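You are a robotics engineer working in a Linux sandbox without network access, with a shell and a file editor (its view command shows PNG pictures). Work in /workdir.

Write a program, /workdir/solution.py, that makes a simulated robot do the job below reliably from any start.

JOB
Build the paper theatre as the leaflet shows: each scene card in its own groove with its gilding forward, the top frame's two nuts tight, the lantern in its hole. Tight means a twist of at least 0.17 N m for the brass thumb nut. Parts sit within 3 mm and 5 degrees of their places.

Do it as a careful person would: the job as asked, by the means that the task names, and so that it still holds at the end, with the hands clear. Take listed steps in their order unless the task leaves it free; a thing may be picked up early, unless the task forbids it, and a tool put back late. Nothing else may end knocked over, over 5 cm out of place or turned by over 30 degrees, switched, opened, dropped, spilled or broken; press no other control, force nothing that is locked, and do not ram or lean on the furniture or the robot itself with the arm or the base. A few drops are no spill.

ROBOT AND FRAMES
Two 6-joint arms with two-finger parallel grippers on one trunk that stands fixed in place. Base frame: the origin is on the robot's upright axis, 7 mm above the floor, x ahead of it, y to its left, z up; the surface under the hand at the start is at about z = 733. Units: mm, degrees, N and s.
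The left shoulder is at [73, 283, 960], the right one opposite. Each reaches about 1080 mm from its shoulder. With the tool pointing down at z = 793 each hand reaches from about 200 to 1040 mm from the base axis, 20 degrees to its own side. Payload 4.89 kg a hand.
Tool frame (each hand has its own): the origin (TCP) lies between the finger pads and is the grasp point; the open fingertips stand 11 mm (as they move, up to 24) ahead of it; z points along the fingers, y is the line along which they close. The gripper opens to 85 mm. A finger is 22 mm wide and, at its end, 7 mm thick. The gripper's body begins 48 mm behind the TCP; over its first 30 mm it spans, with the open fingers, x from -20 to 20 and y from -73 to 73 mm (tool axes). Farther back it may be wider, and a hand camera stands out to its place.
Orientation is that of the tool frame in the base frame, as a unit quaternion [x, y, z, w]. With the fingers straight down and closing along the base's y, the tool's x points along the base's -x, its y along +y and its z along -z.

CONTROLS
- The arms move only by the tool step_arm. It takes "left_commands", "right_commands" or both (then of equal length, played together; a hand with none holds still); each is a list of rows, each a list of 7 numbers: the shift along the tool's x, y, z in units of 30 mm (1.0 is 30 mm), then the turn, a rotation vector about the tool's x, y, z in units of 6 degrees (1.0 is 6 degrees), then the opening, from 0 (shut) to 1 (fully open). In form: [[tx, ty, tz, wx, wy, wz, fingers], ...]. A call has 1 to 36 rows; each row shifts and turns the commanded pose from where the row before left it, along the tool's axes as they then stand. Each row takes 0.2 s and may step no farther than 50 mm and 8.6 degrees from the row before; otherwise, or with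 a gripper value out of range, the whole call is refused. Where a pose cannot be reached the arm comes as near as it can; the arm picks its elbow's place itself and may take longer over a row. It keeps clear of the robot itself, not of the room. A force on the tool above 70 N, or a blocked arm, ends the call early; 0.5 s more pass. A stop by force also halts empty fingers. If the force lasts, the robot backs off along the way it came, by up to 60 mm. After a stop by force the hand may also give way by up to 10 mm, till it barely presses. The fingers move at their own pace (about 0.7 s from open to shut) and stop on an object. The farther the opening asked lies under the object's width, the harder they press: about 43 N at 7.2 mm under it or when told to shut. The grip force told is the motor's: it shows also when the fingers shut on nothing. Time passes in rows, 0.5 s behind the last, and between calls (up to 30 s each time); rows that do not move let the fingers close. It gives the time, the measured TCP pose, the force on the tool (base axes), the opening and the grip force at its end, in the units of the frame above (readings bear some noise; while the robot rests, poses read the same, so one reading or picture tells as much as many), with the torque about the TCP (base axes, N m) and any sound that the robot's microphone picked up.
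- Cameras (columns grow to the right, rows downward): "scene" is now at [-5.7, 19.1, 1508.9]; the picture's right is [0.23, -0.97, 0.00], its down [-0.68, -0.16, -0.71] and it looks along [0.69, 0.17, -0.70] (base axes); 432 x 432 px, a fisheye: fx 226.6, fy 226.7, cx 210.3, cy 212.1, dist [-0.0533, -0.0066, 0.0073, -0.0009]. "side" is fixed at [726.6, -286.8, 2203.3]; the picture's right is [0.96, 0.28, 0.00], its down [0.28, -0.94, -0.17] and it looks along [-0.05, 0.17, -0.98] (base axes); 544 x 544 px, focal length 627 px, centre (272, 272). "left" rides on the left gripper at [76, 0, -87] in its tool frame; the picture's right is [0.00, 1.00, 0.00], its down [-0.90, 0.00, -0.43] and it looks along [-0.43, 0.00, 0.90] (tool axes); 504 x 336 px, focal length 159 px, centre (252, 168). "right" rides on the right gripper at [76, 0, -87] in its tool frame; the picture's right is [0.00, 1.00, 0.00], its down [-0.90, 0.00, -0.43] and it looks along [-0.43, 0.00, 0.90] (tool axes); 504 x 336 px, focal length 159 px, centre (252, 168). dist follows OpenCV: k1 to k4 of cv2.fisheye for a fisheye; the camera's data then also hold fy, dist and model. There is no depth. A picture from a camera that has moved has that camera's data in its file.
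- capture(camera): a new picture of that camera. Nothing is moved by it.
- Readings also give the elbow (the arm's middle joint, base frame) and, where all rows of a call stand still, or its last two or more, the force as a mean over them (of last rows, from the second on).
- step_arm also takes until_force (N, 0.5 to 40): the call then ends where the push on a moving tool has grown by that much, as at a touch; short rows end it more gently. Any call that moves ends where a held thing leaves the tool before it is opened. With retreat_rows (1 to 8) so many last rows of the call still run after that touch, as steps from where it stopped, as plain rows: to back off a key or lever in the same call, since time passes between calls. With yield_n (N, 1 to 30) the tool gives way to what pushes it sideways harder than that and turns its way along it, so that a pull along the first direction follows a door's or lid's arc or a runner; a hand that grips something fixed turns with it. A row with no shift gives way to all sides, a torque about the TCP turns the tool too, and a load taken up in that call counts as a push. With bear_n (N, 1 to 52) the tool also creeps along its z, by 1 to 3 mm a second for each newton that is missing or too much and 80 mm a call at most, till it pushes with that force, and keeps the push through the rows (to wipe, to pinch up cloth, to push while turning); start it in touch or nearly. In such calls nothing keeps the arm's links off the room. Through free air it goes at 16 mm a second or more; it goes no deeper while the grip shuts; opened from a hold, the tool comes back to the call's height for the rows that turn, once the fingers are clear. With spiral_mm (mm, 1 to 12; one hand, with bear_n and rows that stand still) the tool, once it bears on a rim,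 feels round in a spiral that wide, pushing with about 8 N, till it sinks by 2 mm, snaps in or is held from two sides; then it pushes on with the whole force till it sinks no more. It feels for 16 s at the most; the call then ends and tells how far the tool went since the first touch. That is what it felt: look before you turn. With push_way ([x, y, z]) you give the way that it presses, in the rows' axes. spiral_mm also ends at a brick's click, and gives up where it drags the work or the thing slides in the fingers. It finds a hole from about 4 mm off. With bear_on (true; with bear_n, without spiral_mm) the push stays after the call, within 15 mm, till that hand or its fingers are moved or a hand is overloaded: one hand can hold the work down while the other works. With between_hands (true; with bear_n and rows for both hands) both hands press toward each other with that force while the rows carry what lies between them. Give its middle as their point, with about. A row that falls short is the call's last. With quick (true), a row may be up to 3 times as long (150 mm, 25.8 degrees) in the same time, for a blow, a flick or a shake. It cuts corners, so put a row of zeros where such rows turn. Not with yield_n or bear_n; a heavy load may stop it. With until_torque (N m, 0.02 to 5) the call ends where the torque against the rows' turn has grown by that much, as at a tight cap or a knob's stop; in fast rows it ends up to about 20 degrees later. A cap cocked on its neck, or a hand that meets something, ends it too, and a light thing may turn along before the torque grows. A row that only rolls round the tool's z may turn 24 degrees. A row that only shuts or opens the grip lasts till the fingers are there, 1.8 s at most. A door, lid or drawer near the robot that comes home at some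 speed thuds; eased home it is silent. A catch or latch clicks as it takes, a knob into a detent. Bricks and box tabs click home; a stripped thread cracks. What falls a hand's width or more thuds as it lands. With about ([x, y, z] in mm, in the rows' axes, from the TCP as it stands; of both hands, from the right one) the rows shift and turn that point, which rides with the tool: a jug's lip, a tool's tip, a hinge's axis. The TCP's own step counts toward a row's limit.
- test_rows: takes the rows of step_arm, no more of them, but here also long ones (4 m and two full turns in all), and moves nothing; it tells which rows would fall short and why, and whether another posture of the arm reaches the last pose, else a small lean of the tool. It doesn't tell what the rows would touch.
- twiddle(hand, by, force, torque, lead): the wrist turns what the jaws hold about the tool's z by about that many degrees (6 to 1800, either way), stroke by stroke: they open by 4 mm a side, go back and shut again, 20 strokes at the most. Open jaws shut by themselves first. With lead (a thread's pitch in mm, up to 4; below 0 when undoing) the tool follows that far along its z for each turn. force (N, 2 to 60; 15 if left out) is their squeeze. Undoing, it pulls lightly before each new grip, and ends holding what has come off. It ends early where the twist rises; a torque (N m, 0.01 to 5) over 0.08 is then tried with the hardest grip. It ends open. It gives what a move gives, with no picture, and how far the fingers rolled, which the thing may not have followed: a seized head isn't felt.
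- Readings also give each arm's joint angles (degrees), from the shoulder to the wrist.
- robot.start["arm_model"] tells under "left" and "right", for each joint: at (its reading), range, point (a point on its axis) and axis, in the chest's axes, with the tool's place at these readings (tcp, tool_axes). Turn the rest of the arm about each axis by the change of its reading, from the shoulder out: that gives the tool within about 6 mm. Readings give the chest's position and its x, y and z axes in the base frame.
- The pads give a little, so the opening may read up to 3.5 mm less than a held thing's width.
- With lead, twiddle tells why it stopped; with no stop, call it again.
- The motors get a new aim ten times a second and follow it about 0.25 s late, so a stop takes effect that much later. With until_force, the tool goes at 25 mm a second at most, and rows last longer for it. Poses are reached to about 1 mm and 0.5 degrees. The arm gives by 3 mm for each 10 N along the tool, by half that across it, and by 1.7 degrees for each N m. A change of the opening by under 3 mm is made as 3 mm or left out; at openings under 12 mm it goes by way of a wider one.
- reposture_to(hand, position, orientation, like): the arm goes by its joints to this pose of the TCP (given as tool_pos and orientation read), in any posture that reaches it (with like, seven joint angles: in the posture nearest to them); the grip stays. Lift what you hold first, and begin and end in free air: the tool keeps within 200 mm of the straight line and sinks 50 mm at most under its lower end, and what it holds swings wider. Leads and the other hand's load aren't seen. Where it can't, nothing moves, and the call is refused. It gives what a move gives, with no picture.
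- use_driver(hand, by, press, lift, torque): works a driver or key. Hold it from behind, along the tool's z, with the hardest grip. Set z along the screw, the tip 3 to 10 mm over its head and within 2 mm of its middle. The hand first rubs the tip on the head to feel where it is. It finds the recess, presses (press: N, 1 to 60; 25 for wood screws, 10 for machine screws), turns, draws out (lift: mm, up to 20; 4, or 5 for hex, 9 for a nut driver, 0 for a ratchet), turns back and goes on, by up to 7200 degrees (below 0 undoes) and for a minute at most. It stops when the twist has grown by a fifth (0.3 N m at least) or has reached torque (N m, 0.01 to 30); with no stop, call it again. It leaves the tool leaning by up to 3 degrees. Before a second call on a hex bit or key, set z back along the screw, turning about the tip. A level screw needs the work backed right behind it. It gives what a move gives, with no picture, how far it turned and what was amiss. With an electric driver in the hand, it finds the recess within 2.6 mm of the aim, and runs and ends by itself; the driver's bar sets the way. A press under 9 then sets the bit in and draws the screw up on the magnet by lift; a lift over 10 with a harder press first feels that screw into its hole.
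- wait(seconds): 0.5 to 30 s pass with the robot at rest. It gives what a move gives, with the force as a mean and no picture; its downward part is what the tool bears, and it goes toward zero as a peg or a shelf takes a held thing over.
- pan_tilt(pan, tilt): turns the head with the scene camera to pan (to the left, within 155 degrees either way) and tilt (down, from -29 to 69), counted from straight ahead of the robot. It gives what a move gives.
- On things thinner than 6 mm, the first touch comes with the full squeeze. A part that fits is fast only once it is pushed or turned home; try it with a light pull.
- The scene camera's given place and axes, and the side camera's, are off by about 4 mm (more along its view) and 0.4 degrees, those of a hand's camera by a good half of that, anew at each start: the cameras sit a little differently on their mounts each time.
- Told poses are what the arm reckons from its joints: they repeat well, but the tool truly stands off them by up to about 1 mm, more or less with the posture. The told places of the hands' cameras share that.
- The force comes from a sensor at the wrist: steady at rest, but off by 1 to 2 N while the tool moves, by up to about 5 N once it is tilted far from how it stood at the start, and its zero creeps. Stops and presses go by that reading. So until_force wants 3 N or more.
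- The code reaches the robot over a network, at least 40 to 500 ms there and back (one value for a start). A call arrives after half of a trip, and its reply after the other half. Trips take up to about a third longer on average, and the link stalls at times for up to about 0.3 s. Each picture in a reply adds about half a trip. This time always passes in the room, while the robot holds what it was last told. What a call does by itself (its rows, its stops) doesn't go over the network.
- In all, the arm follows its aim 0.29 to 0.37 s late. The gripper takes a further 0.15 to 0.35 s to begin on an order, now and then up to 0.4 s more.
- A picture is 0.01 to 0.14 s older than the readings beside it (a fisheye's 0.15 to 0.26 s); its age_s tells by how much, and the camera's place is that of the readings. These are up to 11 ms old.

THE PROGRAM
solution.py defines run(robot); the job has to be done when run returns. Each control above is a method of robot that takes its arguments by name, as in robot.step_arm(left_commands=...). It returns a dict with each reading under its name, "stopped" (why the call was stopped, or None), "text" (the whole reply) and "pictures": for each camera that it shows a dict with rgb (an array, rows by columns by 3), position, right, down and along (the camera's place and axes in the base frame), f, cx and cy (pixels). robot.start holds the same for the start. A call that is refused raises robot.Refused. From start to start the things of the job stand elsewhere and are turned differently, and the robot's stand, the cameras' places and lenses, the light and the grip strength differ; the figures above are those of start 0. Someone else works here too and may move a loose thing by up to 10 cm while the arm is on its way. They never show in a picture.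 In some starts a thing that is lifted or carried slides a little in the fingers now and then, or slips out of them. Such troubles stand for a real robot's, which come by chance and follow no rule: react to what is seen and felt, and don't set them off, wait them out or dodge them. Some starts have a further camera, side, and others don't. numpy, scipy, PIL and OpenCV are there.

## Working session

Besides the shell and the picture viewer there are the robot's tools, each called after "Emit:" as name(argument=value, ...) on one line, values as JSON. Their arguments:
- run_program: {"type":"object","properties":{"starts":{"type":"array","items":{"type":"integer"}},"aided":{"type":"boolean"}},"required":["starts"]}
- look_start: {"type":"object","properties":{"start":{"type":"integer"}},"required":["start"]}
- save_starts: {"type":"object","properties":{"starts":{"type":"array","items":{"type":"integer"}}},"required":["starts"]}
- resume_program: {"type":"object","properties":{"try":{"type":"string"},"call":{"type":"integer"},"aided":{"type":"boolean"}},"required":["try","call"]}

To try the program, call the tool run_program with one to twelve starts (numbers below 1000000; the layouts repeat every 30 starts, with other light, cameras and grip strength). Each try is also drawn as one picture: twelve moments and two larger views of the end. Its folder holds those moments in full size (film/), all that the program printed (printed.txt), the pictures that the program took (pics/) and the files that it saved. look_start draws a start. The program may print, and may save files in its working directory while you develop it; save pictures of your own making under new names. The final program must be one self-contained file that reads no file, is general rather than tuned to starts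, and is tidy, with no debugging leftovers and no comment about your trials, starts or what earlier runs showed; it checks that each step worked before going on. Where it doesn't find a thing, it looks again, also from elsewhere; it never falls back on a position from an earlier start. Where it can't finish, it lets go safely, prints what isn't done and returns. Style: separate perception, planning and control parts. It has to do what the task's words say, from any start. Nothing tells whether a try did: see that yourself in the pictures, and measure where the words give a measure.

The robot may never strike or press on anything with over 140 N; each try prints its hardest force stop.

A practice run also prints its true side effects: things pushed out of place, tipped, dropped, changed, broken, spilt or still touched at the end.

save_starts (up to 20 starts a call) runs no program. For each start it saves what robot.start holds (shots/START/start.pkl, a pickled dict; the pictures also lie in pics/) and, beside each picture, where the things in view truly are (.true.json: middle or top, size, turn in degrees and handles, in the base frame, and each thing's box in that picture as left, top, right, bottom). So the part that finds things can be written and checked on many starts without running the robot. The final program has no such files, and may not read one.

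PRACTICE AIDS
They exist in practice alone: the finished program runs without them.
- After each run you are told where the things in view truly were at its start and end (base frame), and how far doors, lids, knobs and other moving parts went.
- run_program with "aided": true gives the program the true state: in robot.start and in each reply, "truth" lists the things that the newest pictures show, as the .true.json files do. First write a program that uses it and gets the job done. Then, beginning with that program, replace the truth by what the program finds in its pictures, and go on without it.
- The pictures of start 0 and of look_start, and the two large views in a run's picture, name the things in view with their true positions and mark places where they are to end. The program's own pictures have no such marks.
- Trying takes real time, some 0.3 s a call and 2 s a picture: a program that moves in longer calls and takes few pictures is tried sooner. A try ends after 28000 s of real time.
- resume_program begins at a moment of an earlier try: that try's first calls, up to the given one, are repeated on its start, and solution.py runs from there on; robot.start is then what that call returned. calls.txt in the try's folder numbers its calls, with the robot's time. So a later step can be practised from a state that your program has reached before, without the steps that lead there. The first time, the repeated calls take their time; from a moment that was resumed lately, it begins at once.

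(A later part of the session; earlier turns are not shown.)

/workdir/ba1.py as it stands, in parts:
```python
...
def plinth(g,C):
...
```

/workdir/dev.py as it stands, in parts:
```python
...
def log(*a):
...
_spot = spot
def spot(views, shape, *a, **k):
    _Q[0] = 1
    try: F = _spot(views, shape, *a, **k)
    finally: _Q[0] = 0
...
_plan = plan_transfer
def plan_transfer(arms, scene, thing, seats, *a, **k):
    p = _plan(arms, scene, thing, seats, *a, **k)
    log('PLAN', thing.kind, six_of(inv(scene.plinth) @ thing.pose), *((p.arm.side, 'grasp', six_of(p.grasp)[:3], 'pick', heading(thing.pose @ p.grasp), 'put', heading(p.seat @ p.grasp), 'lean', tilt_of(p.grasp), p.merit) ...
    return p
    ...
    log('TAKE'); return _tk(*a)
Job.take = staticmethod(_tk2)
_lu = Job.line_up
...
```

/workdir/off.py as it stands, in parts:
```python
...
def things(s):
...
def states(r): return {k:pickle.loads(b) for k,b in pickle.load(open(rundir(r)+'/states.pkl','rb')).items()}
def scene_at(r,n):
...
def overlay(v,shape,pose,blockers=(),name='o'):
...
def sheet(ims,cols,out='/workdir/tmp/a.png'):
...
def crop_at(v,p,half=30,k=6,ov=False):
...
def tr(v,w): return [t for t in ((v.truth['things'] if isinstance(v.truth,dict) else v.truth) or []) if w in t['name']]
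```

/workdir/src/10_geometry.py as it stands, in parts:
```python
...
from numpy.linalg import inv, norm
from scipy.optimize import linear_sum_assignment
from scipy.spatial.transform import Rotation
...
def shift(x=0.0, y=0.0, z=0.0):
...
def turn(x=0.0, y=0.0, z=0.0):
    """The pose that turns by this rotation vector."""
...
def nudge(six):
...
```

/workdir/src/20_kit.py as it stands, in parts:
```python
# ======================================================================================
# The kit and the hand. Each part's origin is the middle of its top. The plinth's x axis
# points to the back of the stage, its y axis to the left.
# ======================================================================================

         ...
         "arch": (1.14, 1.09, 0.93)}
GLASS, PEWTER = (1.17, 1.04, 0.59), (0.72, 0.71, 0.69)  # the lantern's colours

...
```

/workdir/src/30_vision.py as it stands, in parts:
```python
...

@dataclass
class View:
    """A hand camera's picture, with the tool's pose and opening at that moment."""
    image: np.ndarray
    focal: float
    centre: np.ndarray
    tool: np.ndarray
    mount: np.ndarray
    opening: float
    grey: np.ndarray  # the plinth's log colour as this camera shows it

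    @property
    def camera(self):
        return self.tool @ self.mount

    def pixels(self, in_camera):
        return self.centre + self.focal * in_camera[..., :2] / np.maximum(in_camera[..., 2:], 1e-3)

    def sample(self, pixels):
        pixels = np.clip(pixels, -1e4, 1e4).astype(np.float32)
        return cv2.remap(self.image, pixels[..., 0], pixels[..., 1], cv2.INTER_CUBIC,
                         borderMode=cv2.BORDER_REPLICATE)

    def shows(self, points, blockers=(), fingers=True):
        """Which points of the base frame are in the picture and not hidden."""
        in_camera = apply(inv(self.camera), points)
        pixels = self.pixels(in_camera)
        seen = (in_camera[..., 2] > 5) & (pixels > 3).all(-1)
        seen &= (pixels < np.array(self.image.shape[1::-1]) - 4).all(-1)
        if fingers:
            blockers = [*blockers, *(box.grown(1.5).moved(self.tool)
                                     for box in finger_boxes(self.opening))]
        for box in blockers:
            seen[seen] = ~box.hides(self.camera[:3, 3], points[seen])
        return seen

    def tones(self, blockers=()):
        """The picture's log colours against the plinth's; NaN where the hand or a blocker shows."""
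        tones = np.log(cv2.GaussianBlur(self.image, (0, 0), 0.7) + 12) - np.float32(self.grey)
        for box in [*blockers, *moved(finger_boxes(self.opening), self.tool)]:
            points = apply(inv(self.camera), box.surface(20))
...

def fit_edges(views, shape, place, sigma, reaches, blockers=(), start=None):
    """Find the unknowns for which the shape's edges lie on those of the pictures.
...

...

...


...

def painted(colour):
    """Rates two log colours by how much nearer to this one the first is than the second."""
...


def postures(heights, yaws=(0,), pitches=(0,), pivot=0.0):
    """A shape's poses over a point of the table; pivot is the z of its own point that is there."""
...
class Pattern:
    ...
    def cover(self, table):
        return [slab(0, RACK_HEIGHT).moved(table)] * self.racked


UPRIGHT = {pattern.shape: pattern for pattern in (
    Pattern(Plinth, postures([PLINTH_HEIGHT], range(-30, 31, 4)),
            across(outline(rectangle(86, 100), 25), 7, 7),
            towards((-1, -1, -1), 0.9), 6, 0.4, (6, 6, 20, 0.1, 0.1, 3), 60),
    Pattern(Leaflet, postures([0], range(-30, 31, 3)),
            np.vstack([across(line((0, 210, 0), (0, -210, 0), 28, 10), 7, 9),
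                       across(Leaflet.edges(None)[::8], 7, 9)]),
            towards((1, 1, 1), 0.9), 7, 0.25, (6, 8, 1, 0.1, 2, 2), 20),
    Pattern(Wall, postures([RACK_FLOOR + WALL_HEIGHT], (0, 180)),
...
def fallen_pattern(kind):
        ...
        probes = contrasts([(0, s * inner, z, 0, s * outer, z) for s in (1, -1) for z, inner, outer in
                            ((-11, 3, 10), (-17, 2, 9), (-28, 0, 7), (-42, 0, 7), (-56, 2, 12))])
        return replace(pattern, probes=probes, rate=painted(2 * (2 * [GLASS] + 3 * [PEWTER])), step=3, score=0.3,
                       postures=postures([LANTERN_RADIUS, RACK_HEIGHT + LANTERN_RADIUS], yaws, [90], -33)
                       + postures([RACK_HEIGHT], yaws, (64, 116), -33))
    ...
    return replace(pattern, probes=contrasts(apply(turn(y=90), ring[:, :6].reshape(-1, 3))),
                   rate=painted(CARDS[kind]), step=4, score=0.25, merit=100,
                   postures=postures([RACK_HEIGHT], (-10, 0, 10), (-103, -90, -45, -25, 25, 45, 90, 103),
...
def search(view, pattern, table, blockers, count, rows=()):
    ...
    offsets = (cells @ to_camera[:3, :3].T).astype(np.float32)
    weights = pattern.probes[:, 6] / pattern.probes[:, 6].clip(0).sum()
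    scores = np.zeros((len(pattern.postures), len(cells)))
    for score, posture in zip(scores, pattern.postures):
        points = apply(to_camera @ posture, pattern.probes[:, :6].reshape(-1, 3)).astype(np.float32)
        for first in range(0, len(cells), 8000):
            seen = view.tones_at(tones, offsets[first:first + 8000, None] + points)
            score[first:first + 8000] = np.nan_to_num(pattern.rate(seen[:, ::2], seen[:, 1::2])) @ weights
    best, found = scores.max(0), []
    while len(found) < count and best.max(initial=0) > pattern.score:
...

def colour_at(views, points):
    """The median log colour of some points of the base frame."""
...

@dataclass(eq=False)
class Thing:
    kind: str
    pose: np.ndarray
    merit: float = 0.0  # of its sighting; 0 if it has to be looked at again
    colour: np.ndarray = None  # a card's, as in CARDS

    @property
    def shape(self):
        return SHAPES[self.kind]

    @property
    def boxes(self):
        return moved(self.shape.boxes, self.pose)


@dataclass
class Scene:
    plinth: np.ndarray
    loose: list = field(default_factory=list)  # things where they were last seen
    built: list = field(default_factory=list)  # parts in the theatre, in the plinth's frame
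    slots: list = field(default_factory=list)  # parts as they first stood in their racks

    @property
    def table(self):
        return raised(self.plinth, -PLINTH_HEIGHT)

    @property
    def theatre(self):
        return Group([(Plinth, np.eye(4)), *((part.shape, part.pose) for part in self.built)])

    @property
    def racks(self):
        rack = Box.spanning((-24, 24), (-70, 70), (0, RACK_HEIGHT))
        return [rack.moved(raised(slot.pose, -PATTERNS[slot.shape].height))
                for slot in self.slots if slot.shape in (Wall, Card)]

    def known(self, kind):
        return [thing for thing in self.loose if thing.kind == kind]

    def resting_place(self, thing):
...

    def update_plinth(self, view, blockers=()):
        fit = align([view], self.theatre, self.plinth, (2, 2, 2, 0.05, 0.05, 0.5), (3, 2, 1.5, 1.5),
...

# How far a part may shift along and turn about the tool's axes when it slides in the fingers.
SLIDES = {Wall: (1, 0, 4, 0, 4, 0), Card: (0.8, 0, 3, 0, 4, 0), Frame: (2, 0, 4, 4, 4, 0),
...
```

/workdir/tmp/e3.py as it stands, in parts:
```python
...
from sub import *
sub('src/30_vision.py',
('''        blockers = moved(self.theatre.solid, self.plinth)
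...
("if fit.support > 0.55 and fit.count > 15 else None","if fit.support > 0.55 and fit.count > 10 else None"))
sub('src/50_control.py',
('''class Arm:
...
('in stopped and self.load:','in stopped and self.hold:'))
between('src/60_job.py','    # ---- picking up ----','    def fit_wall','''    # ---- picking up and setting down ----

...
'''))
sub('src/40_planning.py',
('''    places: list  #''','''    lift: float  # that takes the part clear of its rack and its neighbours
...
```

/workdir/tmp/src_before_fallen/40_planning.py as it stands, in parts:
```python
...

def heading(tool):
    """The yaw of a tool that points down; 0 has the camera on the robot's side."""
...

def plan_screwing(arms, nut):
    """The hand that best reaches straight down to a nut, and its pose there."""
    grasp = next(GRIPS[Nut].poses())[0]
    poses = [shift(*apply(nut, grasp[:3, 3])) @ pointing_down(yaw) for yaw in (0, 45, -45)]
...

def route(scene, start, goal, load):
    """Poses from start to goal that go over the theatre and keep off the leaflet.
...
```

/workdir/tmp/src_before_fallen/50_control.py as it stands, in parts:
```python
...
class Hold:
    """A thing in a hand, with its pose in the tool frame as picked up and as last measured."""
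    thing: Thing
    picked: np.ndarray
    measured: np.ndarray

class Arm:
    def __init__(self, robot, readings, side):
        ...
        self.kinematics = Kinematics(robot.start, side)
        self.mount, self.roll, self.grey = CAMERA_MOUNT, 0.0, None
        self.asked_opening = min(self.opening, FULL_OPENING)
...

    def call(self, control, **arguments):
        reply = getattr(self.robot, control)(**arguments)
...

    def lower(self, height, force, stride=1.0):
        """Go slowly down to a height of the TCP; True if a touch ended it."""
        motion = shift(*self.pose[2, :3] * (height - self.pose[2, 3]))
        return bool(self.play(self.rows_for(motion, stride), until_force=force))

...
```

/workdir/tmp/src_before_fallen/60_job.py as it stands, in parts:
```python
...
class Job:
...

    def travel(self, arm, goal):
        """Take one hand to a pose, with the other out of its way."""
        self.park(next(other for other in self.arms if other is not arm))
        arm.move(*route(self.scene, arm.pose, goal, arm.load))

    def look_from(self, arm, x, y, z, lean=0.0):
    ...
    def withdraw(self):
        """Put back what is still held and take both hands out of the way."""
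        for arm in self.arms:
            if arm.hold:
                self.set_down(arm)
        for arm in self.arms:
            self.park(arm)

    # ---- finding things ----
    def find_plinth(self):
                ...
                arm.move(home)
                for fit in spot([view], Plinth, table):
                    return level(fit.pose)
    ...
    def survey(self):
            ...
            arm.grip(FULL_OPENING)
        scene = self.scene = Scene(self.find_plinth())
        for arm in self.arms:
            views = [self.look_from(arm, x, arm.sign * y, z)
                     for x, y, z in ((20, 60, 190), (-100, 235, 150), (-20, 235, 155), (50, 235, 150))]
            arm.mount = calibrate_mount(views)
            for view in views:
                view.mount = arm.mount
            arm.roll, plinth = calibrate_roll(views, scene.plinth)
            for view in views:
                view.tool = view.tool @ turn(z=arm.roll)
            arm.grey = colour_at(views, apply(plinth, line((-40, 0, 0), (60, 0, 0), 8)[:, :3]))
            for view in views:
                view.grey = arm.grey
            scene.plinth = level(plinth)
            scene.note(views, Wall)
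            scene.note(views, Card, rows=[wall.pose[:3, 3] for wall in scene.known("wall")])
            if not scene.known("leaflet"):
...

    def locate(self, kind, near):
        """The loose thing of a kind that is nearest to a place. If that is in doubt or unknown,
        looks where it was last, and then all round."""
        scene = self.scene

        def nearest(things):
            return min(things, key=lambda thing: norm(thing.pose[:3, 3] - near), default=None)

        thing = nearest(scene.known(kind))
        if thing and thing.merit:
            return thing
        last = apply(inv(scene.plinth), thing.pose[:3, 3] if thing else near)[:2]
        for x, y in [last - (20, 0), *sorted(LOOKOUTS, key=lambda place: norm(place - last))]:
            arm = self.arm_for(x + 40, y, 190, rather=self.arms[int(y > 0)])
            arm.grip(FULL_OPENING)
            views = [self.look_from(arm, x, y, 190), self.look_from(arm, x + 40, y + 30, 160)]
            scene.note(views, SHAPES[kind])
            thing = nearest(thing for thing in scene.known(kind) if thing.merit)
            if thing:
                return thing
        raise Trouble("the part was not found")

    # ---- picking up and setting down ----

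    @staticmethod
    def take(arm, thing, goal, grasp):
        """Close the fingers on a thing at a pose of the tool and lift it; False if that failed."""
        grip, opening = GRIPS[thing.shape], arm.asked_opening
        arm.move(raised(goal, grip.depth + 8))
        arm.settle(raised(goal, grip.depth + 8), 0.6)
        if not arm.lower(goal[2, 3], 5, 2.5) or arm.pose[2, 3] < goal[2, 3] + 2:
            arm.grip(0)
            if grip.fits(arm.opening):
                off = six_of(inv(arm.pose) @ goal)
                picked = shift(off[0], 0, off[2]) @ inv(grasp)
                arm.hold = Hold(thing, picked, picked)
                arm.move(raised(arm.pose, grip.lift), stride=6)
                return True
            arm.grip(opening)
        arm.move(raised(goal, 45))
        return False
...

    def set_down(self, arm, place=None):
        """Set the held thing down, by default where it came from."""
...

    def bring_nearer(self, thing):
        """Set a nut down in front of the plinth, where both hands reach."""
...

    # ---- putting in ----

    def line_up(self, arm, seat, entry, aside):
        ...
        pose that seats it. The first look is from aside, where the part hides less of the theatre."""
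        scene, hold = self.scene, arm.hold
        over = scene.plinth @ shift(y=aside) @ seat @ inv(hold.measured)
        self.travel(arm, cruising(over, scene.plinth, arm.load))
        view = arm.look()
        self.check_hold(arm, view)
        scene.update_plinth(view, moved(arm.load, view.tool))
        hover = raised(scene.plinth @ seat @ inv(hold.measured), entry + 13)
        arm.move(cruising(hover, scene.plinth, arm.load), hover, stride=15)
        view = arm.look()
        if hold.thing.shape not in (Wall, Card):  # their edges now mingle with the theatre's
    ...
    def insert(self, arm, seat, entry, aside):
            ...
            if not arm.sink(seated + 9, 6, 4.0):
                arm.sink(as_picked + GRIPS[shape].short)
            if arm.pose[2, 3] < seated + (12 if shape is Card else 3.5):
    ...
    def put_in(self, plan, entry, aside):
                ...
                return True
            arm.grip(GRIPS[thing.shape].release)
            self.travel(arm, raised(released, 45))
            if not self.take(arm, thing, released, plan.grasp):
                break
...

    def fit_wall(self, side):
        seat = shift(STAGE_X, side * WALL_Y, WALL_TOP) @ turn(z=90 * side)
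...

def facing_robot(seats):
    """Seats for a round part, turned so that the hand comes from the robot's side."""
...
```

View /workdir/tmp/a.png

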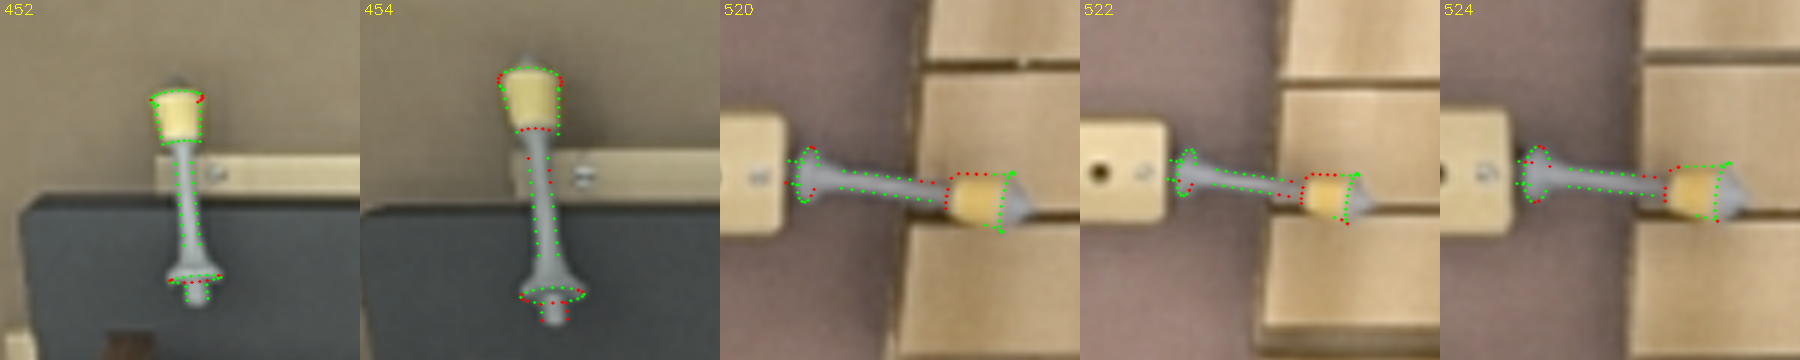

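```bash
cd /workdir && python3 -c "import scipy;print(scipy.__version__)" && cat > tmp/ed.py <<'E'
from sub import *
sub('src/10_geometry.py',("import linear_sum_assignment","import differential_evolution, linear_sum_assignment"))
between('src/30_vision.py','def painted(','def postures','''def painted(colour, tolerance):
    """Rates two log colours by how well the first, and not the second, matches this one."""
    def match(tones):
        return np.exp(-(colour_gap(tones, colour, 0.3) / tolerance) ** 2)

    return lambda first, second: match(first) - 0.7 * match(second)


''')
sub('src/30_vision.py',
('''        return [slab(0, RACK_HEIGHT).moved(table)] * self.racked
''','''        return [slab(0, RACK_HEIGHT).moved(table)] * self.racked

    @property
    def points(self):
        return self.probes[:, :6].reshape(-1, 3)

    def scores(self, view, tones, in_camera):
        """A score for each set of the probes' points, given in the camera's frame."""
        seen, weights = view.tones_at(tones, in_camera), self.probes[:, 6]
        return np.nan_to_num(self.rate(seen[:, ::2], seen[:, 1::2])) @ weights / weights.clip(0).sum()
'''),
('''    weights = pattern.probes[:, 6] / pattern.probes[:, 6].clip(0).sum()
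''',''),
('''        points = apply(to_camera @ posture, pattern.probes[:, :6].reshape(-1, 3)).astype(np.float32)
        for first in range(0, len(cells), 8000):
            seen = view.tones_at(tones, offsets[first:first + 8000, None] + points)
            score[first:first + 8000] = np.nan_to_num(pattern.rate(seen[:, ::2], seen[:, 1::2])) @ weights
''','''        points = apply(to_camera @ posture, pattern.points).astype(np.float32)
        for first in range(0, len(cells), 8000):
            some = slice(first, first + 8000)
            score[some] = pattern.scores(view, tones, offsets[some, None] + points)
'''),
('''                            ((-11, 3, 10), (-17, 2, 9), (-28, 0, 7), (-42, 0, 7), (-56, 2, 12))])
        return replace(pattern, probes=probes, rate=painted(2 * (2 * [GLASS] + 3 * [PEWTER])), step=3, score=0.3,
''','''                            ((-11, 4, 9), (-17, 3, 8), (-27, 0, 5), (-42, 0, 5), (-57, 3, 10))]
                           + [(-6, 0, -10, -6, 0, -5), (-5, 0, -18, -5, 0, -24)])
        colours = 2 * (2 * [GLASS] + 3 * [PEWTER]) + 2 * [GLASS]
        return replace(pattern, probes=probes, rate=painted(colours, 0.16), step=3, score=0.3, play=(5, 3, 4, 6, 30, 0.1),
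'''),
("rate=painted(CARDS[kind]),","rate=painted(CARDS[kind], 0.3),"),
('''def colour_at(''','''def climb(views, pattern, guess):
    """The best score of a pattern in all views at once near a guess, and the pose that has it."""
    tones, middle = [view.tones() for view in views], pattern.points.mean(0)

    def cost(nudges):
        back = Rotation.from_rotvec(-nudges[3:].T, degrees=True).as_matrix()
        points = apply(guess, (pattern.points - middle) @ back + nudges[:3].T[:, None] + middle)
        return -np.mean([pattern.scores(view, seen, apply(inv(view.camera), points))
                         for view, seen in zip(views, tones)], 0)

    best = differential_evolution(cost, np.outer(pattern.play, (-2, 2)), maxiter=80, popsize=25, tol=0.001,
                                  seed=0, polish=False, updating="deferred", vectorized=True)
    return -best.fun, guess @ shift(*middle) @ nudge(best.x) @ shift(*-middle)


def spot_fallen(views, pattern, table, blockers):
    """Fits of a part that has fallen, the most convincing first. Its colours lead, as its
    edges mingle with those of what it lies on."""
    found = [climb(views, pattern, guess)
             for view in views for guess in search(view, pattern, table, (), 3)]
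    fits = [align(views, pattern.shape, pose, np.minimum(pattern.play, 1.5), (2, 1.5, 1.5), blockers,
                  pivot=pattern.points.mean(0))
            for score, pose in sorted(found, key=lambda entry: -entry[0]) if score > pattern.score]
    return [fit for fit in fits if fit.merit > pattern.merit]


def colour_at('''))
sub('src/20_kit.py',("(1.17, 1.04, 0.59), (0.72, 0.71, 0.69)","(1.08, 0.95, 0.43), (0.65, 0.66, 0.62)"))
E
./py tmp/ed.py; cat > tmp/f1.py <<'E'
import off
from off import *
import time,sys
ims=[]; _c=climb; SC=[]
def c2(*a):
    r=_c(*a); SC.append(r); return r
off.climb=c2
CASES=(('028_start32',(187,189),'fence',0),('027_start20',(452,454),'lantern',0),('027_start20',(457,459),'lantern',0),('026_start10',(520,522,524),'lantern','021_start10'),('028_start31',(274,276),'frame',0),('020_start10',(90,92),'wall',0))
if len(sys.argv)>1: CASES=[(a.split(':')[0],eval(a.split(':')[1]),a.split(':')[2],0) for a in sys.argv[1:]]
for r,ns,kind,src in CASES:
    V=views(r); vs=[V[n] for n in ns]; sc=scene_at(src or r,ns[0])
    if src:
        for v in vs: v.grey=states(src)[423][2]
    B=sc.boxes(but=sc.known(kind)); sh=SHAPES[kind]; SC.clear()
    t=time.time(); F=spot_fallen(vs,fallen_pattern(kind),sc.table,B); t=time.time()-t
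    def err(pose):
        c=apply(pose,(0,0,sh.boxes[0].pose[2,3])); T=min([t for v in vs for t in tr(v,kind)],key=lambda t:norm(t['centre']-c)); return c-T['centre'],round(np.degrees(np.arccos(pose[2,2]))),T['tilt']
    print(r,kind,f'{t:.1f}s',*[f'{s:.2f}@{norm(err(p)[0]):.1f}' for s,p in sorted(SC,key=lambda e:-e[0])], err(max(SC,key=lambda e:e[0])[1]) if SC else '')
    for f in F[:2]: print('    ',f'merit {f.merit:.0f} sup {f.support:.2f}',*err(f.pose))
    if F: overlay(vs[-1],sh,F[0].pose,B); ims.append(crop_at(vs[-1],apply(F[0].pose,(0,0,sh.boxes[0].pose[2,3])),75,3,True))
if ims: sheet(ims,3)
E
./py tmp/f1.py
```

```text
1.16.1
028_start32 fence 2.1s 0.84@9.9 0.84@9.9 0.84@10.5 0.84@10.7 0.54@27.3 0.43@30.5 (array([-3.87,  0.13,  9.11]), 95, 90)
     merit 324 sup 0.99 [-2.22 -0.1   2.77] 94 90
     merit 236 sup 1.00 [-2.72 -0.13  3.36] 86 90
027_start20 lantern 7.3s 0.80@2.6 0.80@2.0 0.41@30.3 0.39@28.0 0.39@12.8 0.35@151.3 (array([-1.28, -1.21, -1.95]), 109, 116)
     merit 72 sup 0.73 [-0.07 -0.9  -1.66] 110 116
     merit 77 sup 0.75 [-0.4  -0.54  0.  ] 112 116
027_start20 lantern 7.4s 0.85@2.7 0.85@2.4 0.44@30.1 0.42@282.0 0.36@125.0 0.28@153.7 (array([-1.58, -1.43, -1.73]), 108, 116)
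     merit 57 sup 0.68 [-0.35 -1.2  -2.46] 109 116
     merit 49 sup 0.66 [-0.35 -1.11 -2.12] 109 116
026_start10 lantern 11.0s 0.76@6.1 0.76@6.8 0.72@4.7 0.42@37.0 0.42@37.1 0.38@31.5 0.37@31.7 0.36@23.2 0.35@27.0 (array([-1.65, -3.39,  4.76]), 75, 62)
     merit 128 sup 0.77 [-1.55 -3.7   3.94] 73 62
     merit 116 sup 0.75 [-1.73 -3.87  4.51] 73 62
028_start31 frame 2.9s 1.00@3.8 1.00@2.9 0.54@123.8 0.52@50.5 0.52@50.6 0.41@222.1 (array([0.52, 0.53, 3.72]), 6, 7)
     merit 337 sup 1.00 [-0.29 -0.47  1.01] 6 7
     merit 337 sup 1.00 [-0.27 -0.45  0.91] 6 7
020_start10 wall 1.7s 0.86@39.5 0.86@56.1 0.85@51.2 0.81@83.4 0.79@135.5 0.74@167.9 (array([-26.19, -29.42,  -2.52]), 13, 31)
```

```bash
cd /workdir && cat > tmp/ed.py <<'E'
from sub import *
between('src/30_vision.py','def spot_fallen','def colour_at','''def spot_fallen(views, pattern, table, blockers):
    """Fits of a part that has fallen, the most convincing first. Its colours lead, as its
    edges mingle with those of what it lies on."""
    found = [climb(views, pattern, guess)
             for view in views for guess in search(view, pattern, table, (), 3)]
    least = max([0.6, *(score - 0.15 for score, _ in found)])
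    fits = [align(views, pattern.shape, pose, pattern.play, (2, 2, 1.5, 1.5), blockers)
            for score, pose in found if score > least]
    return sorted((fit for fit in fits if fit.merit > pattern.merit), key=lambda fit: -fit.merit)


''')
between('src/30_vision.py','@dataclass(eq=False)\nclass Thing','    def update_plinth','''@dataclass(eq=False)
class Thing:
    kind: str
    pose: np.ndarray
    merit: float = LOST  # of its sighting
    colour: np.ndarray = None  # a card's, as in CARDS
    fallen: tuple = ()  # if it does not stand upright: the views that show it so

    @property
    def shape(self):
        return SHAPES[self.kind]

    @property
    def boxes(self):
        return moved(self.shape.boxes, self.pose)

    @property
    def stance(self):
        """The pose that a hand has to go by."""
        return self.pose if self.fallen else level(self.pose)


@dataclass
class Scene:
    plinth: np.ndarray
    loose: list = field(default_factory=list)  # things where they were last seen
    built: list = field(default_factory=list)  # parts in the theatre, in the plinth's frame
    slots: list = field(default_factory=list)  # parts as they first stood in their racks

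    @property
    def table(self):
        return raised(self.plinth, -PLINTH_HEIGHT)

    @property
    def theatre(self):
        return Group([(Plinth, np.eye(4)), *((part.shape, part.pose) for part in self.built)])

    @property
    def racks(self):
        rack = Box.spanning((-24, 24), (-70, 70), (0, RACK_HEIGHT))
        return [rack.moved(raised(slot.pose, self.table[2, 3] - slot.pose[2, 3]))
                for slot in self.slots if slot.shape in (Wall, Card)]

    def known(self, kind, near=np.eye(4)):
        """The loose things of a kind, the nearest to a pose first."""
        return sorted((thing for thing in self.loose if thing.kind == kind),
                      key=lambda thing: gap_between(thing.pose, near)[0])

    def resting_place(self, thing):
        """Where a thing can be put back: in its rack, or else where it was picked up."""
        places = [slot.pose for slot in self.slots if slot.kind == thing.kind] or [thing.stance]
        return min(places, key=lambda place: gap_between(place, thing.pose)[0])

    def doubt(self, thing):
        """Keep a thing that was missed, dropped or set down as one to be looked for again,
        like those beside it, which it may have pushed."""
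        if thing not in self.loose:
            self.loose.append(thing)
        for other in self.loose:
            if gap_between(other.pose, thing.pose)[0] < 55:
                other.merit = LOST

    def boxes(self, but=()):
        """The boxes of the theatre and of the loose things."""
        return moved(self.theatre.boxes, self.plinth) + [
            box for thing in self.loose if thing not in but for box in thing.boxes]

    def note(self, views, shape, rows=()):
        """Add the upright things of this shape that the views show; keep the best sightings."""
        old = [thing for thing in self.loose if thing.shape is shape]
        wanted = [kind for kind in KIT if SHAPES[kind] is shape]
        for part in self.built:
            if part.shape is shape:
                wanted.remove(part.kind)
        new, count = [], max(3, len(wanted))
        for fit in spot(views, UPRIGHT[shape], self.table, self.boxes(but=old), count, rows):
            thing = Thing(wanted[0], fit.pose, fit.merit)
            if shape is Card:
                thing.colour = colour_at(views, apply(fit.pose, line((0, -60, 0), (0, 60, 0), 6)[:, :3]))
                if fit.spread[1] > 0.4 or fit.merit < 40 * len(views):
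                    thing.merit = GLIMPSED
            new.append(thing)
        kept = []
        for thing in sorted(new + old, key=lambda thing: -thing.merit):
            if all(gap_between(thing.pose, other.pose)[0] > 15 for other in kept):
                kept.append(thing)
        if shape is Card:
            kept = self.named(kept, wanted)
        self.loose = [thing for thing in self.loose if thing not in old] + kept[:len(wanted)]

    @staticmethod
    def named(cards, names):
        """Those of the cards that the names fit; the better seen cards choose first."""
        named = []
        for _, group in itertools.groupby(cards, lambda card: min(card.merit, GLIMPSED + 1)):
            group, left = list(group), [name for name in names if all(card.kind != name for card in named)]
            for number, name in name_cards([card.colour for card in group], left) if left else ():
                group[number].kind = name
                named.append(group[number])
        return named

    def note_fallen(self, views, kind, dropped):
        """Add a thing that was dropped at a pose and does not stand upright now, unless an
        upright sighting is about as convincing."""
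        blockers = self.boxes(but=self.known(kind))
        for fit in spot_fallen(views, fallen_pattern(kind), self.table, blockers):
            pose = toppled_card(fit.pose, dropped) if kind in CARDS else fit.pose
            rivals = self.known(kind, pose)
            if rivals and gap_between(rivals[0].pose, pose)[0] > 40:
                rivals.sort(key=lambda thing: thing.merit)
            if not rivals or fit.merit > 1.2 * rivals[0].merit:
                self.loose = [thing for thing in self.loose if thing not in rivals[:1]]
                self.loose.append(Thing(kind, pose, fit.merit, CARDS.get(kind), tuple(views)))

    def note_slots(self):
        self.slots = [Thing(thing.kind, level(thing.pose))
                      for thing in self.loose if thing.shape in (Wall, Card, Lantern)]

    def confirm(self, view, thing):
        """Refine a loose thing's pose from close by; False if it is not there."""
        blockers, pattern = self.boxes(but=[thing]), UPRIGHT[thing.shape]
        if thing.fallen:
            play = fallen_pattern(thing.kind).play
            pose = align([view, *thing.fallen], thing.shape, thing.pose, play, (3, 2, 1.5), blockers).pose
            fit = align([view], thing.shape, pose, np.minimum(play, 0.5), (2, 1.5), blockers)
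        else:
            aside = ROW_PLAY if thing.shape is Card else 3  # a card is seen edge-on
            fit = align([view], thing.shape, thing.pose, np.minimum(pattern.play, (3, aside, 0.7, 1, 1, 2)),
                        blockers=blockers + pattern.cover(self.table))
        if fit.support < (0.5 if thing.fallen else 0.65) or fit.count < 15:
            return False
        thing.pose = fit.pose
        return True

''')
sub('src/30_vision.py',('''@dataclass(eq=False)
class Thing''','''LOST, GLIMPSED = 0, 1  # the merits of things that have to be looked at again


def toppled_card(pose, dropped):
    """A card's outline fits both ways round and up. It topples about its foot, so it keeps
    its left side, and its foot stays nearer to where it was dropped."""
    if pose[:3, 1] @ dropped[:3, 1] < 0:
        pose = pose @ turn(z=180)
    other = pose @ shift(z=-CARD_HEIGHT) @ turn(y=180)
    if tilt_of(pose) < 60:
        return max(pose, other, key=lambda top: top[2, 3])
    return max(pose, other, key=lambda top: norm((top - dropped)[:2, 3]))


@dataclass(eq=False)
class Thing'''),('# ======================================================================================\n\n\nLOST','# ======================================================================================\n\nLOST'))
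between('src/30_vision.py','# How far a part may shift along',None,'''def measure_in_hand(view, shape, held, slides):
    """A part's pose in the tool frame, starting from how it was picked up; None if not seen."""
    pivot = shift(z=held[2, 3] + 5)

    def place(values, _=None):
        return view.tool @ pivot @ nudge(values) @ inv(pivot) @ held

    fits = []
    for sunk in (0, 5):
        rough = fit_edges([view], shape, place, np.maximum(slides, 0.001), (9, 6, 4, 2.5),
                          start=(0, 0, sunk, 0, 0, 0))
        fits.append(fit_edges([view], shape, place, np.maximum(slides, 0.3), (2, 1.5, 1.5),
                              start=rough.values))
    best = max(fits, key=lambda fit: fit.merit)
    return inv(view.tool) @ place(best.values) if best.support > 0.6 else None


''')
# ---- planning
between('src/40_planning.py','@dataclass\nclass Grip','def heading','''@dataclass
class Grip:
    """How a shape is held."""
    width: float  # of the part between the pads
    opening: float  # of the fingers as they come
    release: float  # of the fingers as they leave
    depth: float  # of the fingertips below the part's top
    lift: float  # that takes the part clear of its rack and its neighbours
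    places: list  # (x, y, yaw of the tool) in the part's frame
    leans: tuple
    slides: tuple  # how far the part may shift along and turn about the tool's axes
    short: float = -5.0  # the hand ends at least this far above where it would seat the part
    tolerance: float = 1.8  # of the width

    def fits(self, opening):
        return abs(opening - self.width) < self.tolerance

    def poses(self):
        """The tool's poses in the part's frame."""
        for (x, y, yaw), lean in itertools.product(self.places, self.leans):
            corner = 11 * np.sin(np.radians(abs(lean)))
            tips = shift(x, y, corner - self.depth) @ pointing_down(yaw, lean)
            yield tips @ shift(z=-tip_reach(self.width))


def all_round(step):
    return [(0, 0, yaw) for yaw in range(-180, 180, step)]


GRIPS = {
    Wall: Grip(14, 34, 24, 20, 90, [(0, 28, -90), (0, -28, 90)], (0, 10, 20), (1, 0, 4, 0, 4, 0)),
    Card: Grip(3, 22, 12.5, 12, 90, [(0, 15, -90), (0, -15, 90)], (0, 8), (0.8, 0, 3, 0, 4, 0),
               short=3),
    Frame: Grip(FRAME_BAR, 37, 27, 7.5, 40, [(x, 0, yaw) for x in (57.5, -57.5) for yaw in (90, -90)],
                (0, 8, 16, -8, -16), (2, 0, 4, 4, 4, 0)),
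    Nut: Grip(2 * NUT_RADIUS, 42, 34, 10, 40, all_round(15), (0, 10, 20), (0.3, 0, 4, 0, 0, 0)),
    Lantern: Grip(2 * LANTERN_RADIUS, 35, 27, 20, 40, all_round(30), (0, 10, 20), (0.3, 0, 4, 4, 4, 0)),
}
SLANT_SLIDES = (3, 0.5, 4, 4, 8, 4)
# A lying lantern has its -x side up. Held aslant it can be stood up; held square, only turned.
LANTERN_ASLANT = replace(GRIPS[Lantern], depth=22, places=[(-1.5, 0, 0)], leans=(40, 50, 60, 70),
                         slides=SLANT_SLIDES, tolerance=3.5)
LANTERN_SQUARE = [replace(LANTERN_ASLANT, places=[(5, 0, yaw)], leans=(lean,))
                  for yaw, lean in ((0, 90), (180, -90))]


def grips_for(thing):
    """The grips with which a thing can be put straight into its seat."""
    grip = GRIPS[thing.shape]
    if thing.fallen and thing.shape is Lantern:
        return [LANTERN_ASLANT]
    if thing.fallen and thing.shape in (Wall, Card):  # it may lean on its neighbour
        return [grip, replace(grip, depth=grip.depth / 2)]
    return [grip]


def side_bar_grips(name):
    """Grips for a fallen card, with one finger in its window, from either face."""
    width, depth = SIDE_BARS[name]
    y = (CARD_WIDTH - width) / 2
    return [Grip(width, width + 18, width + 10, depth + 23, 40, [(2.3 * face, y, 0), (2.3 * face, -y, 0)],
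                 (-55 * face,), SLANT_SLIDES, tolerance=4) for face in (1, -1)]


''')
between('src/40_planning.py','@dataclass\nclass Plan','def plan_screwing','''@dataclass
class Plan:
    arm: object
    grip: Grip
    grasp: np.ndarray  # the tool in the part's frame
    seat: np.ndarray  # the part's goal in the plinth's frame
    merit: float


def plan_transfer(arms, scene, thing, grips, seats):
    """The hand, the grasp and the one of seats(grasp) that leave the most room to reach and
    to pass things by, or None."""
    obstacles, best = scene.boxes(but=[thing]) + scene.racks, None
    ground = slab(-50, -2).moved(scene.table)
    for grip, grasp in ((grip, grasp) for grip in grips for grasp in grip.poses()):
        pick = thing.stance @ grasp
        if abs(heading(pick)) > 135:
            continue
        lifted = raised(pick, 6 * bool(thing.fallen))  # off whatever the thing lies on
        room = clearance(hand_points(grip.opening), lifted, [*obstacles, ground] if thing.fallen else obstacles)
        for seat in seats(grasp) if room > 2 else ():
            put = scene.plinth @ seat @ grasp
            merit = min(room, 12) / 6 - max(tilt_of(pick), tilt_of(put)) / 10
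            merit -= (abs(heading(pick)) + abs(heading(put))) / 360
            if abs(heading(put)) > 135 or (best and merit + 1.5 < best.merit):
                continue
            room_to_put = clearance(hand_points(grip.release), raised(put, max(grip.short, 0)), obstacles)
            if room_to_put < -1.5:
                continue
            merit += min(room_to_put - 5, 0) / 2
            load = moved(thing.shape.boxes, inv(grasp))
            poses = [pick, put, *(cruising(pose, scene.plinth, load) for pose in (pick, put))]
            for arm in arms:
                slack = min(arm.kinematics.slack(pose) for pose in poses)
                if slack > 6 and (best is None or merit + min(slack, 45) / 30 > best.merit):
                    best = Plan(arm, grip, grasp, seat, merit + min(slack, 45) / 30)
    return best


def facing_robot(seats):
    """Seats for a round part, turned so that the hand comes from the robot's side."""
    return lambda grasp: [seat @ turn(z=yaw - heading(grasp))
                          for seat in seats for yaw in (0, 30, -30, 60, -60)]


def plan_shifting(arms, scene, thing):
    """How to lay a nut or a fallen lantern in front of the plinth, handy for a better grip."""
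    spots = [shift(-140, y, -PLINTH_HEIGHT) for y in (0, -50, 50)]
    others = scene.boxes(but=[thing])
    free = [spot for spot in spots if clearance(spot[None, :3, 3], scene.plinth, others) > 35]
    if thing.shape is Nut:
        seats = facing_robot([raised(spot, NUT_HEIGHT) for spot in free])
        return plan_transfer(arms, scene, thing, [GRIPS[Nut]], seats)
    lying = [spot @ posture for spot in free for posture in postures([LANTERN_RADIUS], (90, -90), [90], -33)]
    return plan_transfer(arms, scene, thing, LANTERN_SQUARE, lambda grasp: lying)


def plan_holding_up(arms, scene, card):
    """How to pick up a fallen card and hold it upright toward the other hand."""
    def seats_for(arm):
        return lambda grasp: [shift(-130, 0, 215) @ turn(z=-90 * arm.sign * np.sign(grasp[0, 2]))]

    plans = [plan_transfer([arm], scene, card, side_bar_grips(card.kind), seats_for(arm)) for arm in arms]
    return max(filter(None, plans), key=lambda plan: plan.merit, default=None)


''')
sub('src/40_planning.py',("next(GRIPS[Nut].poses())[0]","next(GRIPS[Nut].poses())"))
between('src/40_planning.py','def route(',None,'''def detour(scene, start, goal, load, obstacles):
    """Poses from start to goal that swing toward the robot as far as the obstacles require,
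    and whether they clear them. load holds the boxes of what is carried, in the tool frame."""
    points = np.vstack([hand_points(40)[::6], *(box.surface(15) for box in load)])
    needed = min(20, *(clearance(points, pose, obstacles) - 1 for pose in (start, goal)))
    for back in range(0, 241, 40):
        way = shift(*-back * scene.plinth[:3, 0])
        stops = [start, way @ start, way @ blend(start, goal, 0.5), way @ goal, goal]
        passed = [blend(a, b, share) for a, b in zip(stops, stops[1:]) for share in (0.25, 0.5, 0.75, 1)]
        if min(clearance(points, pose, obstacles) for pose in passed) > needed:
            return stops, True
    return stops, False


def route(scene, start, goal, load, low=False):
    """Poses from start to goal that go over the theatre and keep off the leaflet.
    A low route goes round the theatre's front instead, if that way is free."""
    if low:
        ends = [raised(pose, max(start[2, 3], goal[2, 3]) - pose[2, 3]) for pose in (start, goal)]
        stops, free = detour(scene, *ends, load, scene.boxes() + scene.racks)
        if free:
            return [*stops, goal]
    ends = [cruising(pose, scene.plinth, load) for pose in (start, goal)]
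    leaflet = [box for thing in scene.known("leaflet") for box in thing.boxes]
    return [*detour(scene, *ends, load, leaflet)[0], goal]


''')
sub('src/20_kit.py',('''GLASS, PEWTER''','''# The width of the bars beside a card's window, and how far under its top they stand free.
SIDE_BARS = {"hill": (11, 19), "town": (11, 19), "forest": (11, 19), "fence": (11, 19),
             "curtain": (19, 52), "arch": (11, 48)}
GLASS, PEWTER'''))
# ---- control
sub('src/50_control.py',
('''    thing: Thing
    picked''','''    thing: Thing
    grip: Grip
    picked'''),
("CAMERA_MOUNT, 0.0, None","CAMERA_MOUNT, 0.0, np.zeros(3)"),
('''    def lower(self, height, force, stride=1.0):
        """Go slowly down to a height of the TCP; True if a touch ended it."""
        motion = shift(*self.pose[2, :3] * (height - self.pose[2, 3]))
''','''    def lower(self, height, force, stride=1.0, way=(0, 0, -1)):
        """Go slowly down to a height of the TCP; True if a touch ended it."""
        motion = shift(*way @ self.pose[:3, :3] * (height - self.pose[2, 3]) / way[2])
'''))
# ---- job
sub('src/60_job.py',
('''    def travel(self, arm, goal):
        """Take one hand to a pose, with the other out of its way."""
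        self.park(next(other for other in self.arms if other is not arm))
        arm.move(*route(self.scene, arm.pose, goal, arm.load))
''','''    def other(self, arm):
        return self.arms[arm is self.arms[0]]

    def travel(self, arm, goal):
        """Take one hand to a pose, with the other out of its way. The lantern, which would
        roll far, is carried low."""
        self.park(self.other(arm))
        arm.move(*route(self.scene, arm.pose, goal, arm.load, low=arm.carries(Lantern)))
'''),
('''        for arm in self.arms:
            if arm.hold:
                self.set_down(arm)
''','''        for arm in self.arms:
            if arm.hold:
                self.set_down(arm)
            elif arm.asked_opening < GRIPS[Card].release:
                arm.grip(GRIPS[Card].release)
'''),
("spot([view], Plinth, table)","spot([view], UPRIGHT[Plinth], table)"),
('''        arm.grip(0)
        arm.move(raised(touch, 16), stride=15)
''','''        arm.grip(0)
        if arm.opening > 1.5:
            raise Trouble("the part sticks up out of its place")
        arm.move(raised(touch, 16), stride=15)
'''),
('''        scene, hold = self.scene, arm.hold
        over = scene.plinth @ shift(y=aside) @ seat @ inv(hold.measured)
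        self.travel(arm, cruising(over, scene.plinth, arm.load))
''','''        scene, hold = self.scene, arm.hold

        def above(pose):
            return raised(pose, 30) if arm.carries(Lantern) else cruising(pose, scene.plinth, arm.load)

        self.travel(arm, above(scene.plinth @ shift(y=aside) @ seat @ inv(hold.measured)))
'''),
('''        hover = raised(scene.plinth @ seat @ inv(hold.measured), entry + 13)
        arm.move(cruising(hover, scene.plinth, arm.load), hover, stride=15)
''','''        goal = scene.plinth @ seat @ inv(hold.measured)
        arm.move(above(goal), raised(goal, entry + 13), stride=15)
'''),
("GRIPS[shape].short","arm.hold.grip.short"),
('''            arm.grip(GRIPS[thing.shape].release)
''','''            arm.grip(plan.grip.release)
'''),
("self.take(arm, thing, released, plan.grasp)","self.take(thing, plan, released)"))
sub('src/50_control.py',('''    def call(self''','''    def carries(self, shape):
        return self.hold is not None and self.hold.thing.shape is shape

    def call(self'''))
between('src/60_job.py','    def locate(','    def set_down','''    def locate(self, kind, near):
        """The loose thing of a kind that is nearest to a pose. If that is in doubt or unknown,
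        looks where it was last or is glimpsed, and then all round."""
        scene, visited = self.scene, []
        hints = scene.known(kind, near)
        if hints and hints[0].merit > GLIMPSED:
            return hints[0]
        last = hints[0].pose if hints else near
        lookouts = sorted(LOOKOUTS, key=lambda place: gap_between(scene.plinth @ shift(*place), last)[0])
        for _ in range(len(LOOKOUTS) + 4):
            places = [(inv(scene.plinth) @ hint.pose)[:2, 3] for hint in hints] + lookouts
            places = [place for place in places if all(norm(place - seen) > 40 for seen in visited)]
            if not places:
                break
            visited.append(np.array(places[0]))
            views = self.look_round(*places[0])
            scene.note(views, SHAPES[kind])
            scene.note_fallen(views, kind, last)
            hints = scene.known(kind, near)
            for thing in hints:
                if thing.fallen and norm((inv(scene.plinth) @ thing.pose)[:2, 3] - visited[-1]) > 90:
                    thing.merit = GLIMPSED
                if thing.merit > GLIMPSED:
                    return thing
        raise Trouble("the part was not found")

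    def look_round(self, x, y):
        """Pictures of a place of the plinth's frame from three sides."""
        arm = self.arm_for(x + 60, y, 190, rather=self.arms[int(y > 0)])
        arm.grip(FULL_OPENING)
        return [self.look_from(arm, min(x + dx, FARTHEST_LOOK), y + dy, z)
                for dx, dy, z in ((-20, 0, 190), (20, 45, 160), (75, -45, 150))]

    # ---- picking up and setting down ----

    @staticmethod
    def close_on(thing, plan, goal):
        """Close the fingers on a thing at a pose of the tool; False if they did not get it."""
        arm, grip, opening = plan.arm, plan.grip, plan.arm.asked_opening
        way = goal[:3, 2] if thing.fallen else np.array([0, 0, -1])
        near = shift(*-way * (min(grip.depth, 20) + 8)) @ goal
        arm.move(near)
        arm.settle(near, 0.6)
        if not arm.lower(goal[2, 3], 5, 2.5, way) or arm.pose[2, 3] < goal[2, 3] + 2:
            arm.grip(0)
            if grip.fits(arm.opening):
                off = six_of(inv(arm.pose) @ goal)
                picked = shift(off[0], 0, off[2]) @ inv(plan.grasp)
                arm.hold = Hold(thing, grip, picked, picked)
                return True
            arm.grip(opening)
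        arm.move(near, raised(near, 20))
        return False

    def take(self, thing, plan, goal):
        """Grip a thing and lift it; False if that failed."""
        if self.close_on(thing, plan, goal):
            plan.arm.move(raised(plan.arm.pose, plan.grip.lift), stride=6)
        return plan.arm.hold is not None

    def pick(self, thing, plan):
        """Look at a loose thing from close by and take it; False if that failed."""
        arm = plan.arm
        arm.grip(plan.grip.opening)
        self.travel(arm, raised(thing.stance @ plan.grasp, 45))
        there = self.scene.confirm(arm.look(), thing) or thing.shape is Card
        self.scene.loose.remove(thing)
        if not there or not self.take(thing, plan, thing.stance @ plan.grasp):
            return False
        if thing.shape in (Frame, Nut) and not self.check_hold(arm, arm.look()):
            self.set_down(arm)  # it was shifted after the look
        return arm.hold is not None

    @staticmethod
    def check_hold(arm, view):
        """See how the held part lies in the fingers now; False if it is not seen there."""
        hold = arm.hold
        if not hold.grip.fits(arm.opening):
            raise Slipped(f"the part slipped out of the {arm.side} hand")
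        measured = measure_in_hand(view, hold.thing.shape, hold.picked, hold.grip.slides)
        if measured is not None:
            hold.measured = measured
        return measured is not None

    @staticmethod
    def let_go(arm, away=(0, 0, 30)):
        arm.grip(arm.hold.grip.release)
        arm.hold = None
        arm.move(shift(*away) @ arm.pose, stride=8)

''')
between('src/60_job.py','    def bring_nearer','    # ---- putting in','''    def hand_over(self, first, seats):
        """Take a card that one hand holds by its side bar by its top with the other hand.
        Tells that hand's plan, or None if the card was laid down again."""
        scene, giver, taker = self.scene, first.arm, self.other(first.arm)
        card = giver.hold.thing
        self.travel(giver, scene.plinth @ first.seat @ first.grasp)
        self.check_hold(giver, giver.look())
        giver.move(scene.plinth @ first.seat @ inv(giver.hold.measured), stride=15)
        upright = Thing(card.kind, giver.pose @ giver.hold.measured)
        plan = plan_transfer([taker], scene, upright, [GRIPS[Card]], seats)
        if plan:
            taker.grip(plan.grip.opening)
            taker.move(*route(scene, taker.pose, raised(upright.pose @ plan.grasp, 45), []))
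            if self.close_on(upright, plan, upright.pose @ plan.grasp):
                taker.hold.thing = card
                self.let_go(giver, -60 * giver.pose[:3, 2])
                return plan
        self.set_down(giver, card.pose)
        return None

    def fetch(self, thing, seats):
        """Get a thing into a hand that can put it in one of seats(grasp), and tell that hand's plan.
        None if the thing has to be looked for again."""
        scene = self.scene
        plan = plan_transfer(self.arms, scene, thing, grips_for(thing), seats)
        if plan:
            if thing.shape is Frame:  # in the hand, it will hide the theatre
                self.travel(plan.arm, raised(scene.plinth @ plan.seat @ plan.grasp, 45))
                scene.update_plinth(plan.arm.look())
            return plan if self.pick(thing, plan) else None
        if thing.kind in SIDE_BARS and (plan := plan_holding_up(self.arms, scene, thing)):
            return self.hand_over(plan, seats) if self.pick(thing, plan) else None
        if thing.shape in (Nut, Lantern) and (plan := plan_shifting(self.arms, scene, thing)):
            if self.pick(thing, plan):
                self.set_down(plan.arm, scene.plinth @ plan.seat)
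            return None
        raise Trouble("the part cannot be reached")

''')
between('src/60_job.py','        scene = self.scene\n        for _ in range(8):','    def fit_wall','''        scene = self.scene
        for _ in range(8):
            thing = self.locate(kind, scene.plinth @ seats(np.eye(4))[0])
            try:
                plan = self.fetch(thing, seats)
                if plan and self.put_in(plan, entry, aside(plan)):
                    return
            except Slipped:
                for arm in self.arms:
                    if arm.hold:
                        thing.pose[:2, 3] = (arm.pose @ arm.hold.measured)[:2, 3]
                        arm.hold = None
            scene.doubt(thing)
        raise Trouble("the part could not be put in")

''')
between('src/60_job.py','def facing_robot','def run','')
sub('dev.py',("def spot(views, shape, *a, **k):","def spot(views, pat, *a, **k):\n    shape = pat.shape"),("_spot(views, shape, *a, **k)","_spot(views, pat, *a, **k)"),
("def fit_edges(views","""_spf = spot_fallen
def spot_fallen(views, pat, *a, **k):
    _Q[0] = 1
    try: F = _spf(views, pat, *a, **k)
    finally: _Q[0] = 0
    log('   fallen', pat.shape.__name__, [v.n for v in views], *[f'{apply(f.pose,(0,0,pat.shape.boxes[0].pose[2,3]))} tilt {tilt_of(f.pose):.0f} {f.merit:.0f};' for f in F[:3]]); return F
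def fit_edges(views"""),
("def plan_transfer(arms, scene, thing, seats, *a, **k):\n    p = _plan(arms, scene, thing, seats, *a, **k)","def plan_transfer(arms, scene, thing, *a, **k):\n    p = _plan(arms, scene, thing, *a, **k)"),
("log('PLAN', thing.kind,","log('PLAN', thing.kind + '-FALLEN' * bool(thing.fallen),"),
("Job.take = staticmethod(_tk2)","Job.take = _tk2"))
E
./py tmp/ed.py && ./py tmp/f1.py
```

```text
028_start32 fence 2.2s 0.84@9.9 0.84@9.9 0.84@10.5 0.84@10.7 0.54@27.3 0.43@30.5 (array([-3.87,  0.13,  9.11]), 95, 90)
     merit 328 sup 1.00 [-1.6  -0.04  1.04] 95 90
     merit 328 sup 1.00 [-1.63 -0.04  1.11] 95 90
027_start20 lantern 7.6s 0.80@2.6 0.80@2.0 0.41@30.3 0.39@28.0 0.39@12.8 0.35@151.3 (array([-1.28, -1.21, -1.95]), 109, 116)
     merit 91 sup 0.79 [ 0.58 -0.93 -2.25] 113 116
     merit 89 sup 0.78 [ 0.67 -0.98 -2.54] 113 116
027_start20 lantern 7.7s 0.85@2.7 0.85@2.4 0.44@30.1 0.42@282.0 0.36@125.0 0.28@153.7 (array([-1.58, -1.43, -1.73]), 108, 116)
     merit 49 sup 0.66 [ 0.4  -1.68 -4.38] 112 116
     merit 49 sup 0.66 [ 0.38 -1.67 -4.35] 112 116
026_start10 lantern 11.3s 0.76@6.1 0.76@6.8 0.72@4.7 0.42@37.0 0.42@37.1 0.38@31.5 0.37@31.7 0.36@23.2 0.35@27.0 (array([-1.65, -3.39,  4.76]), 75, 62)
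     merit 135 sup 0.79 [-1.47 -3.65  3.77] 72 62
     merit 130 sup 0.78 [-1.46 -3.68  3.8 ] 72 62
028_start31 frame 2.9s 1.00@3.8 1.00@2.9 0.54@123.8 0.52@50.5 0.52@50.6 0.41@222.1 (array([0.52, 0.53, 3.72]), 6, 7)
     merit 337 sup 1.00 [-0.25 -0.42  0.81] 6 7
     merit 337 sup 1.00 [-0.25 -0.42  0.8 ] 6 7
020_start10 wall 1.8s 0.86@39.5 0.86@56.1 0.85@51.2 0.81@83.4 0.79@135.5 0.74@167.9 (array([-26.19, -29.42,  -2.52]), 13, 31)
```

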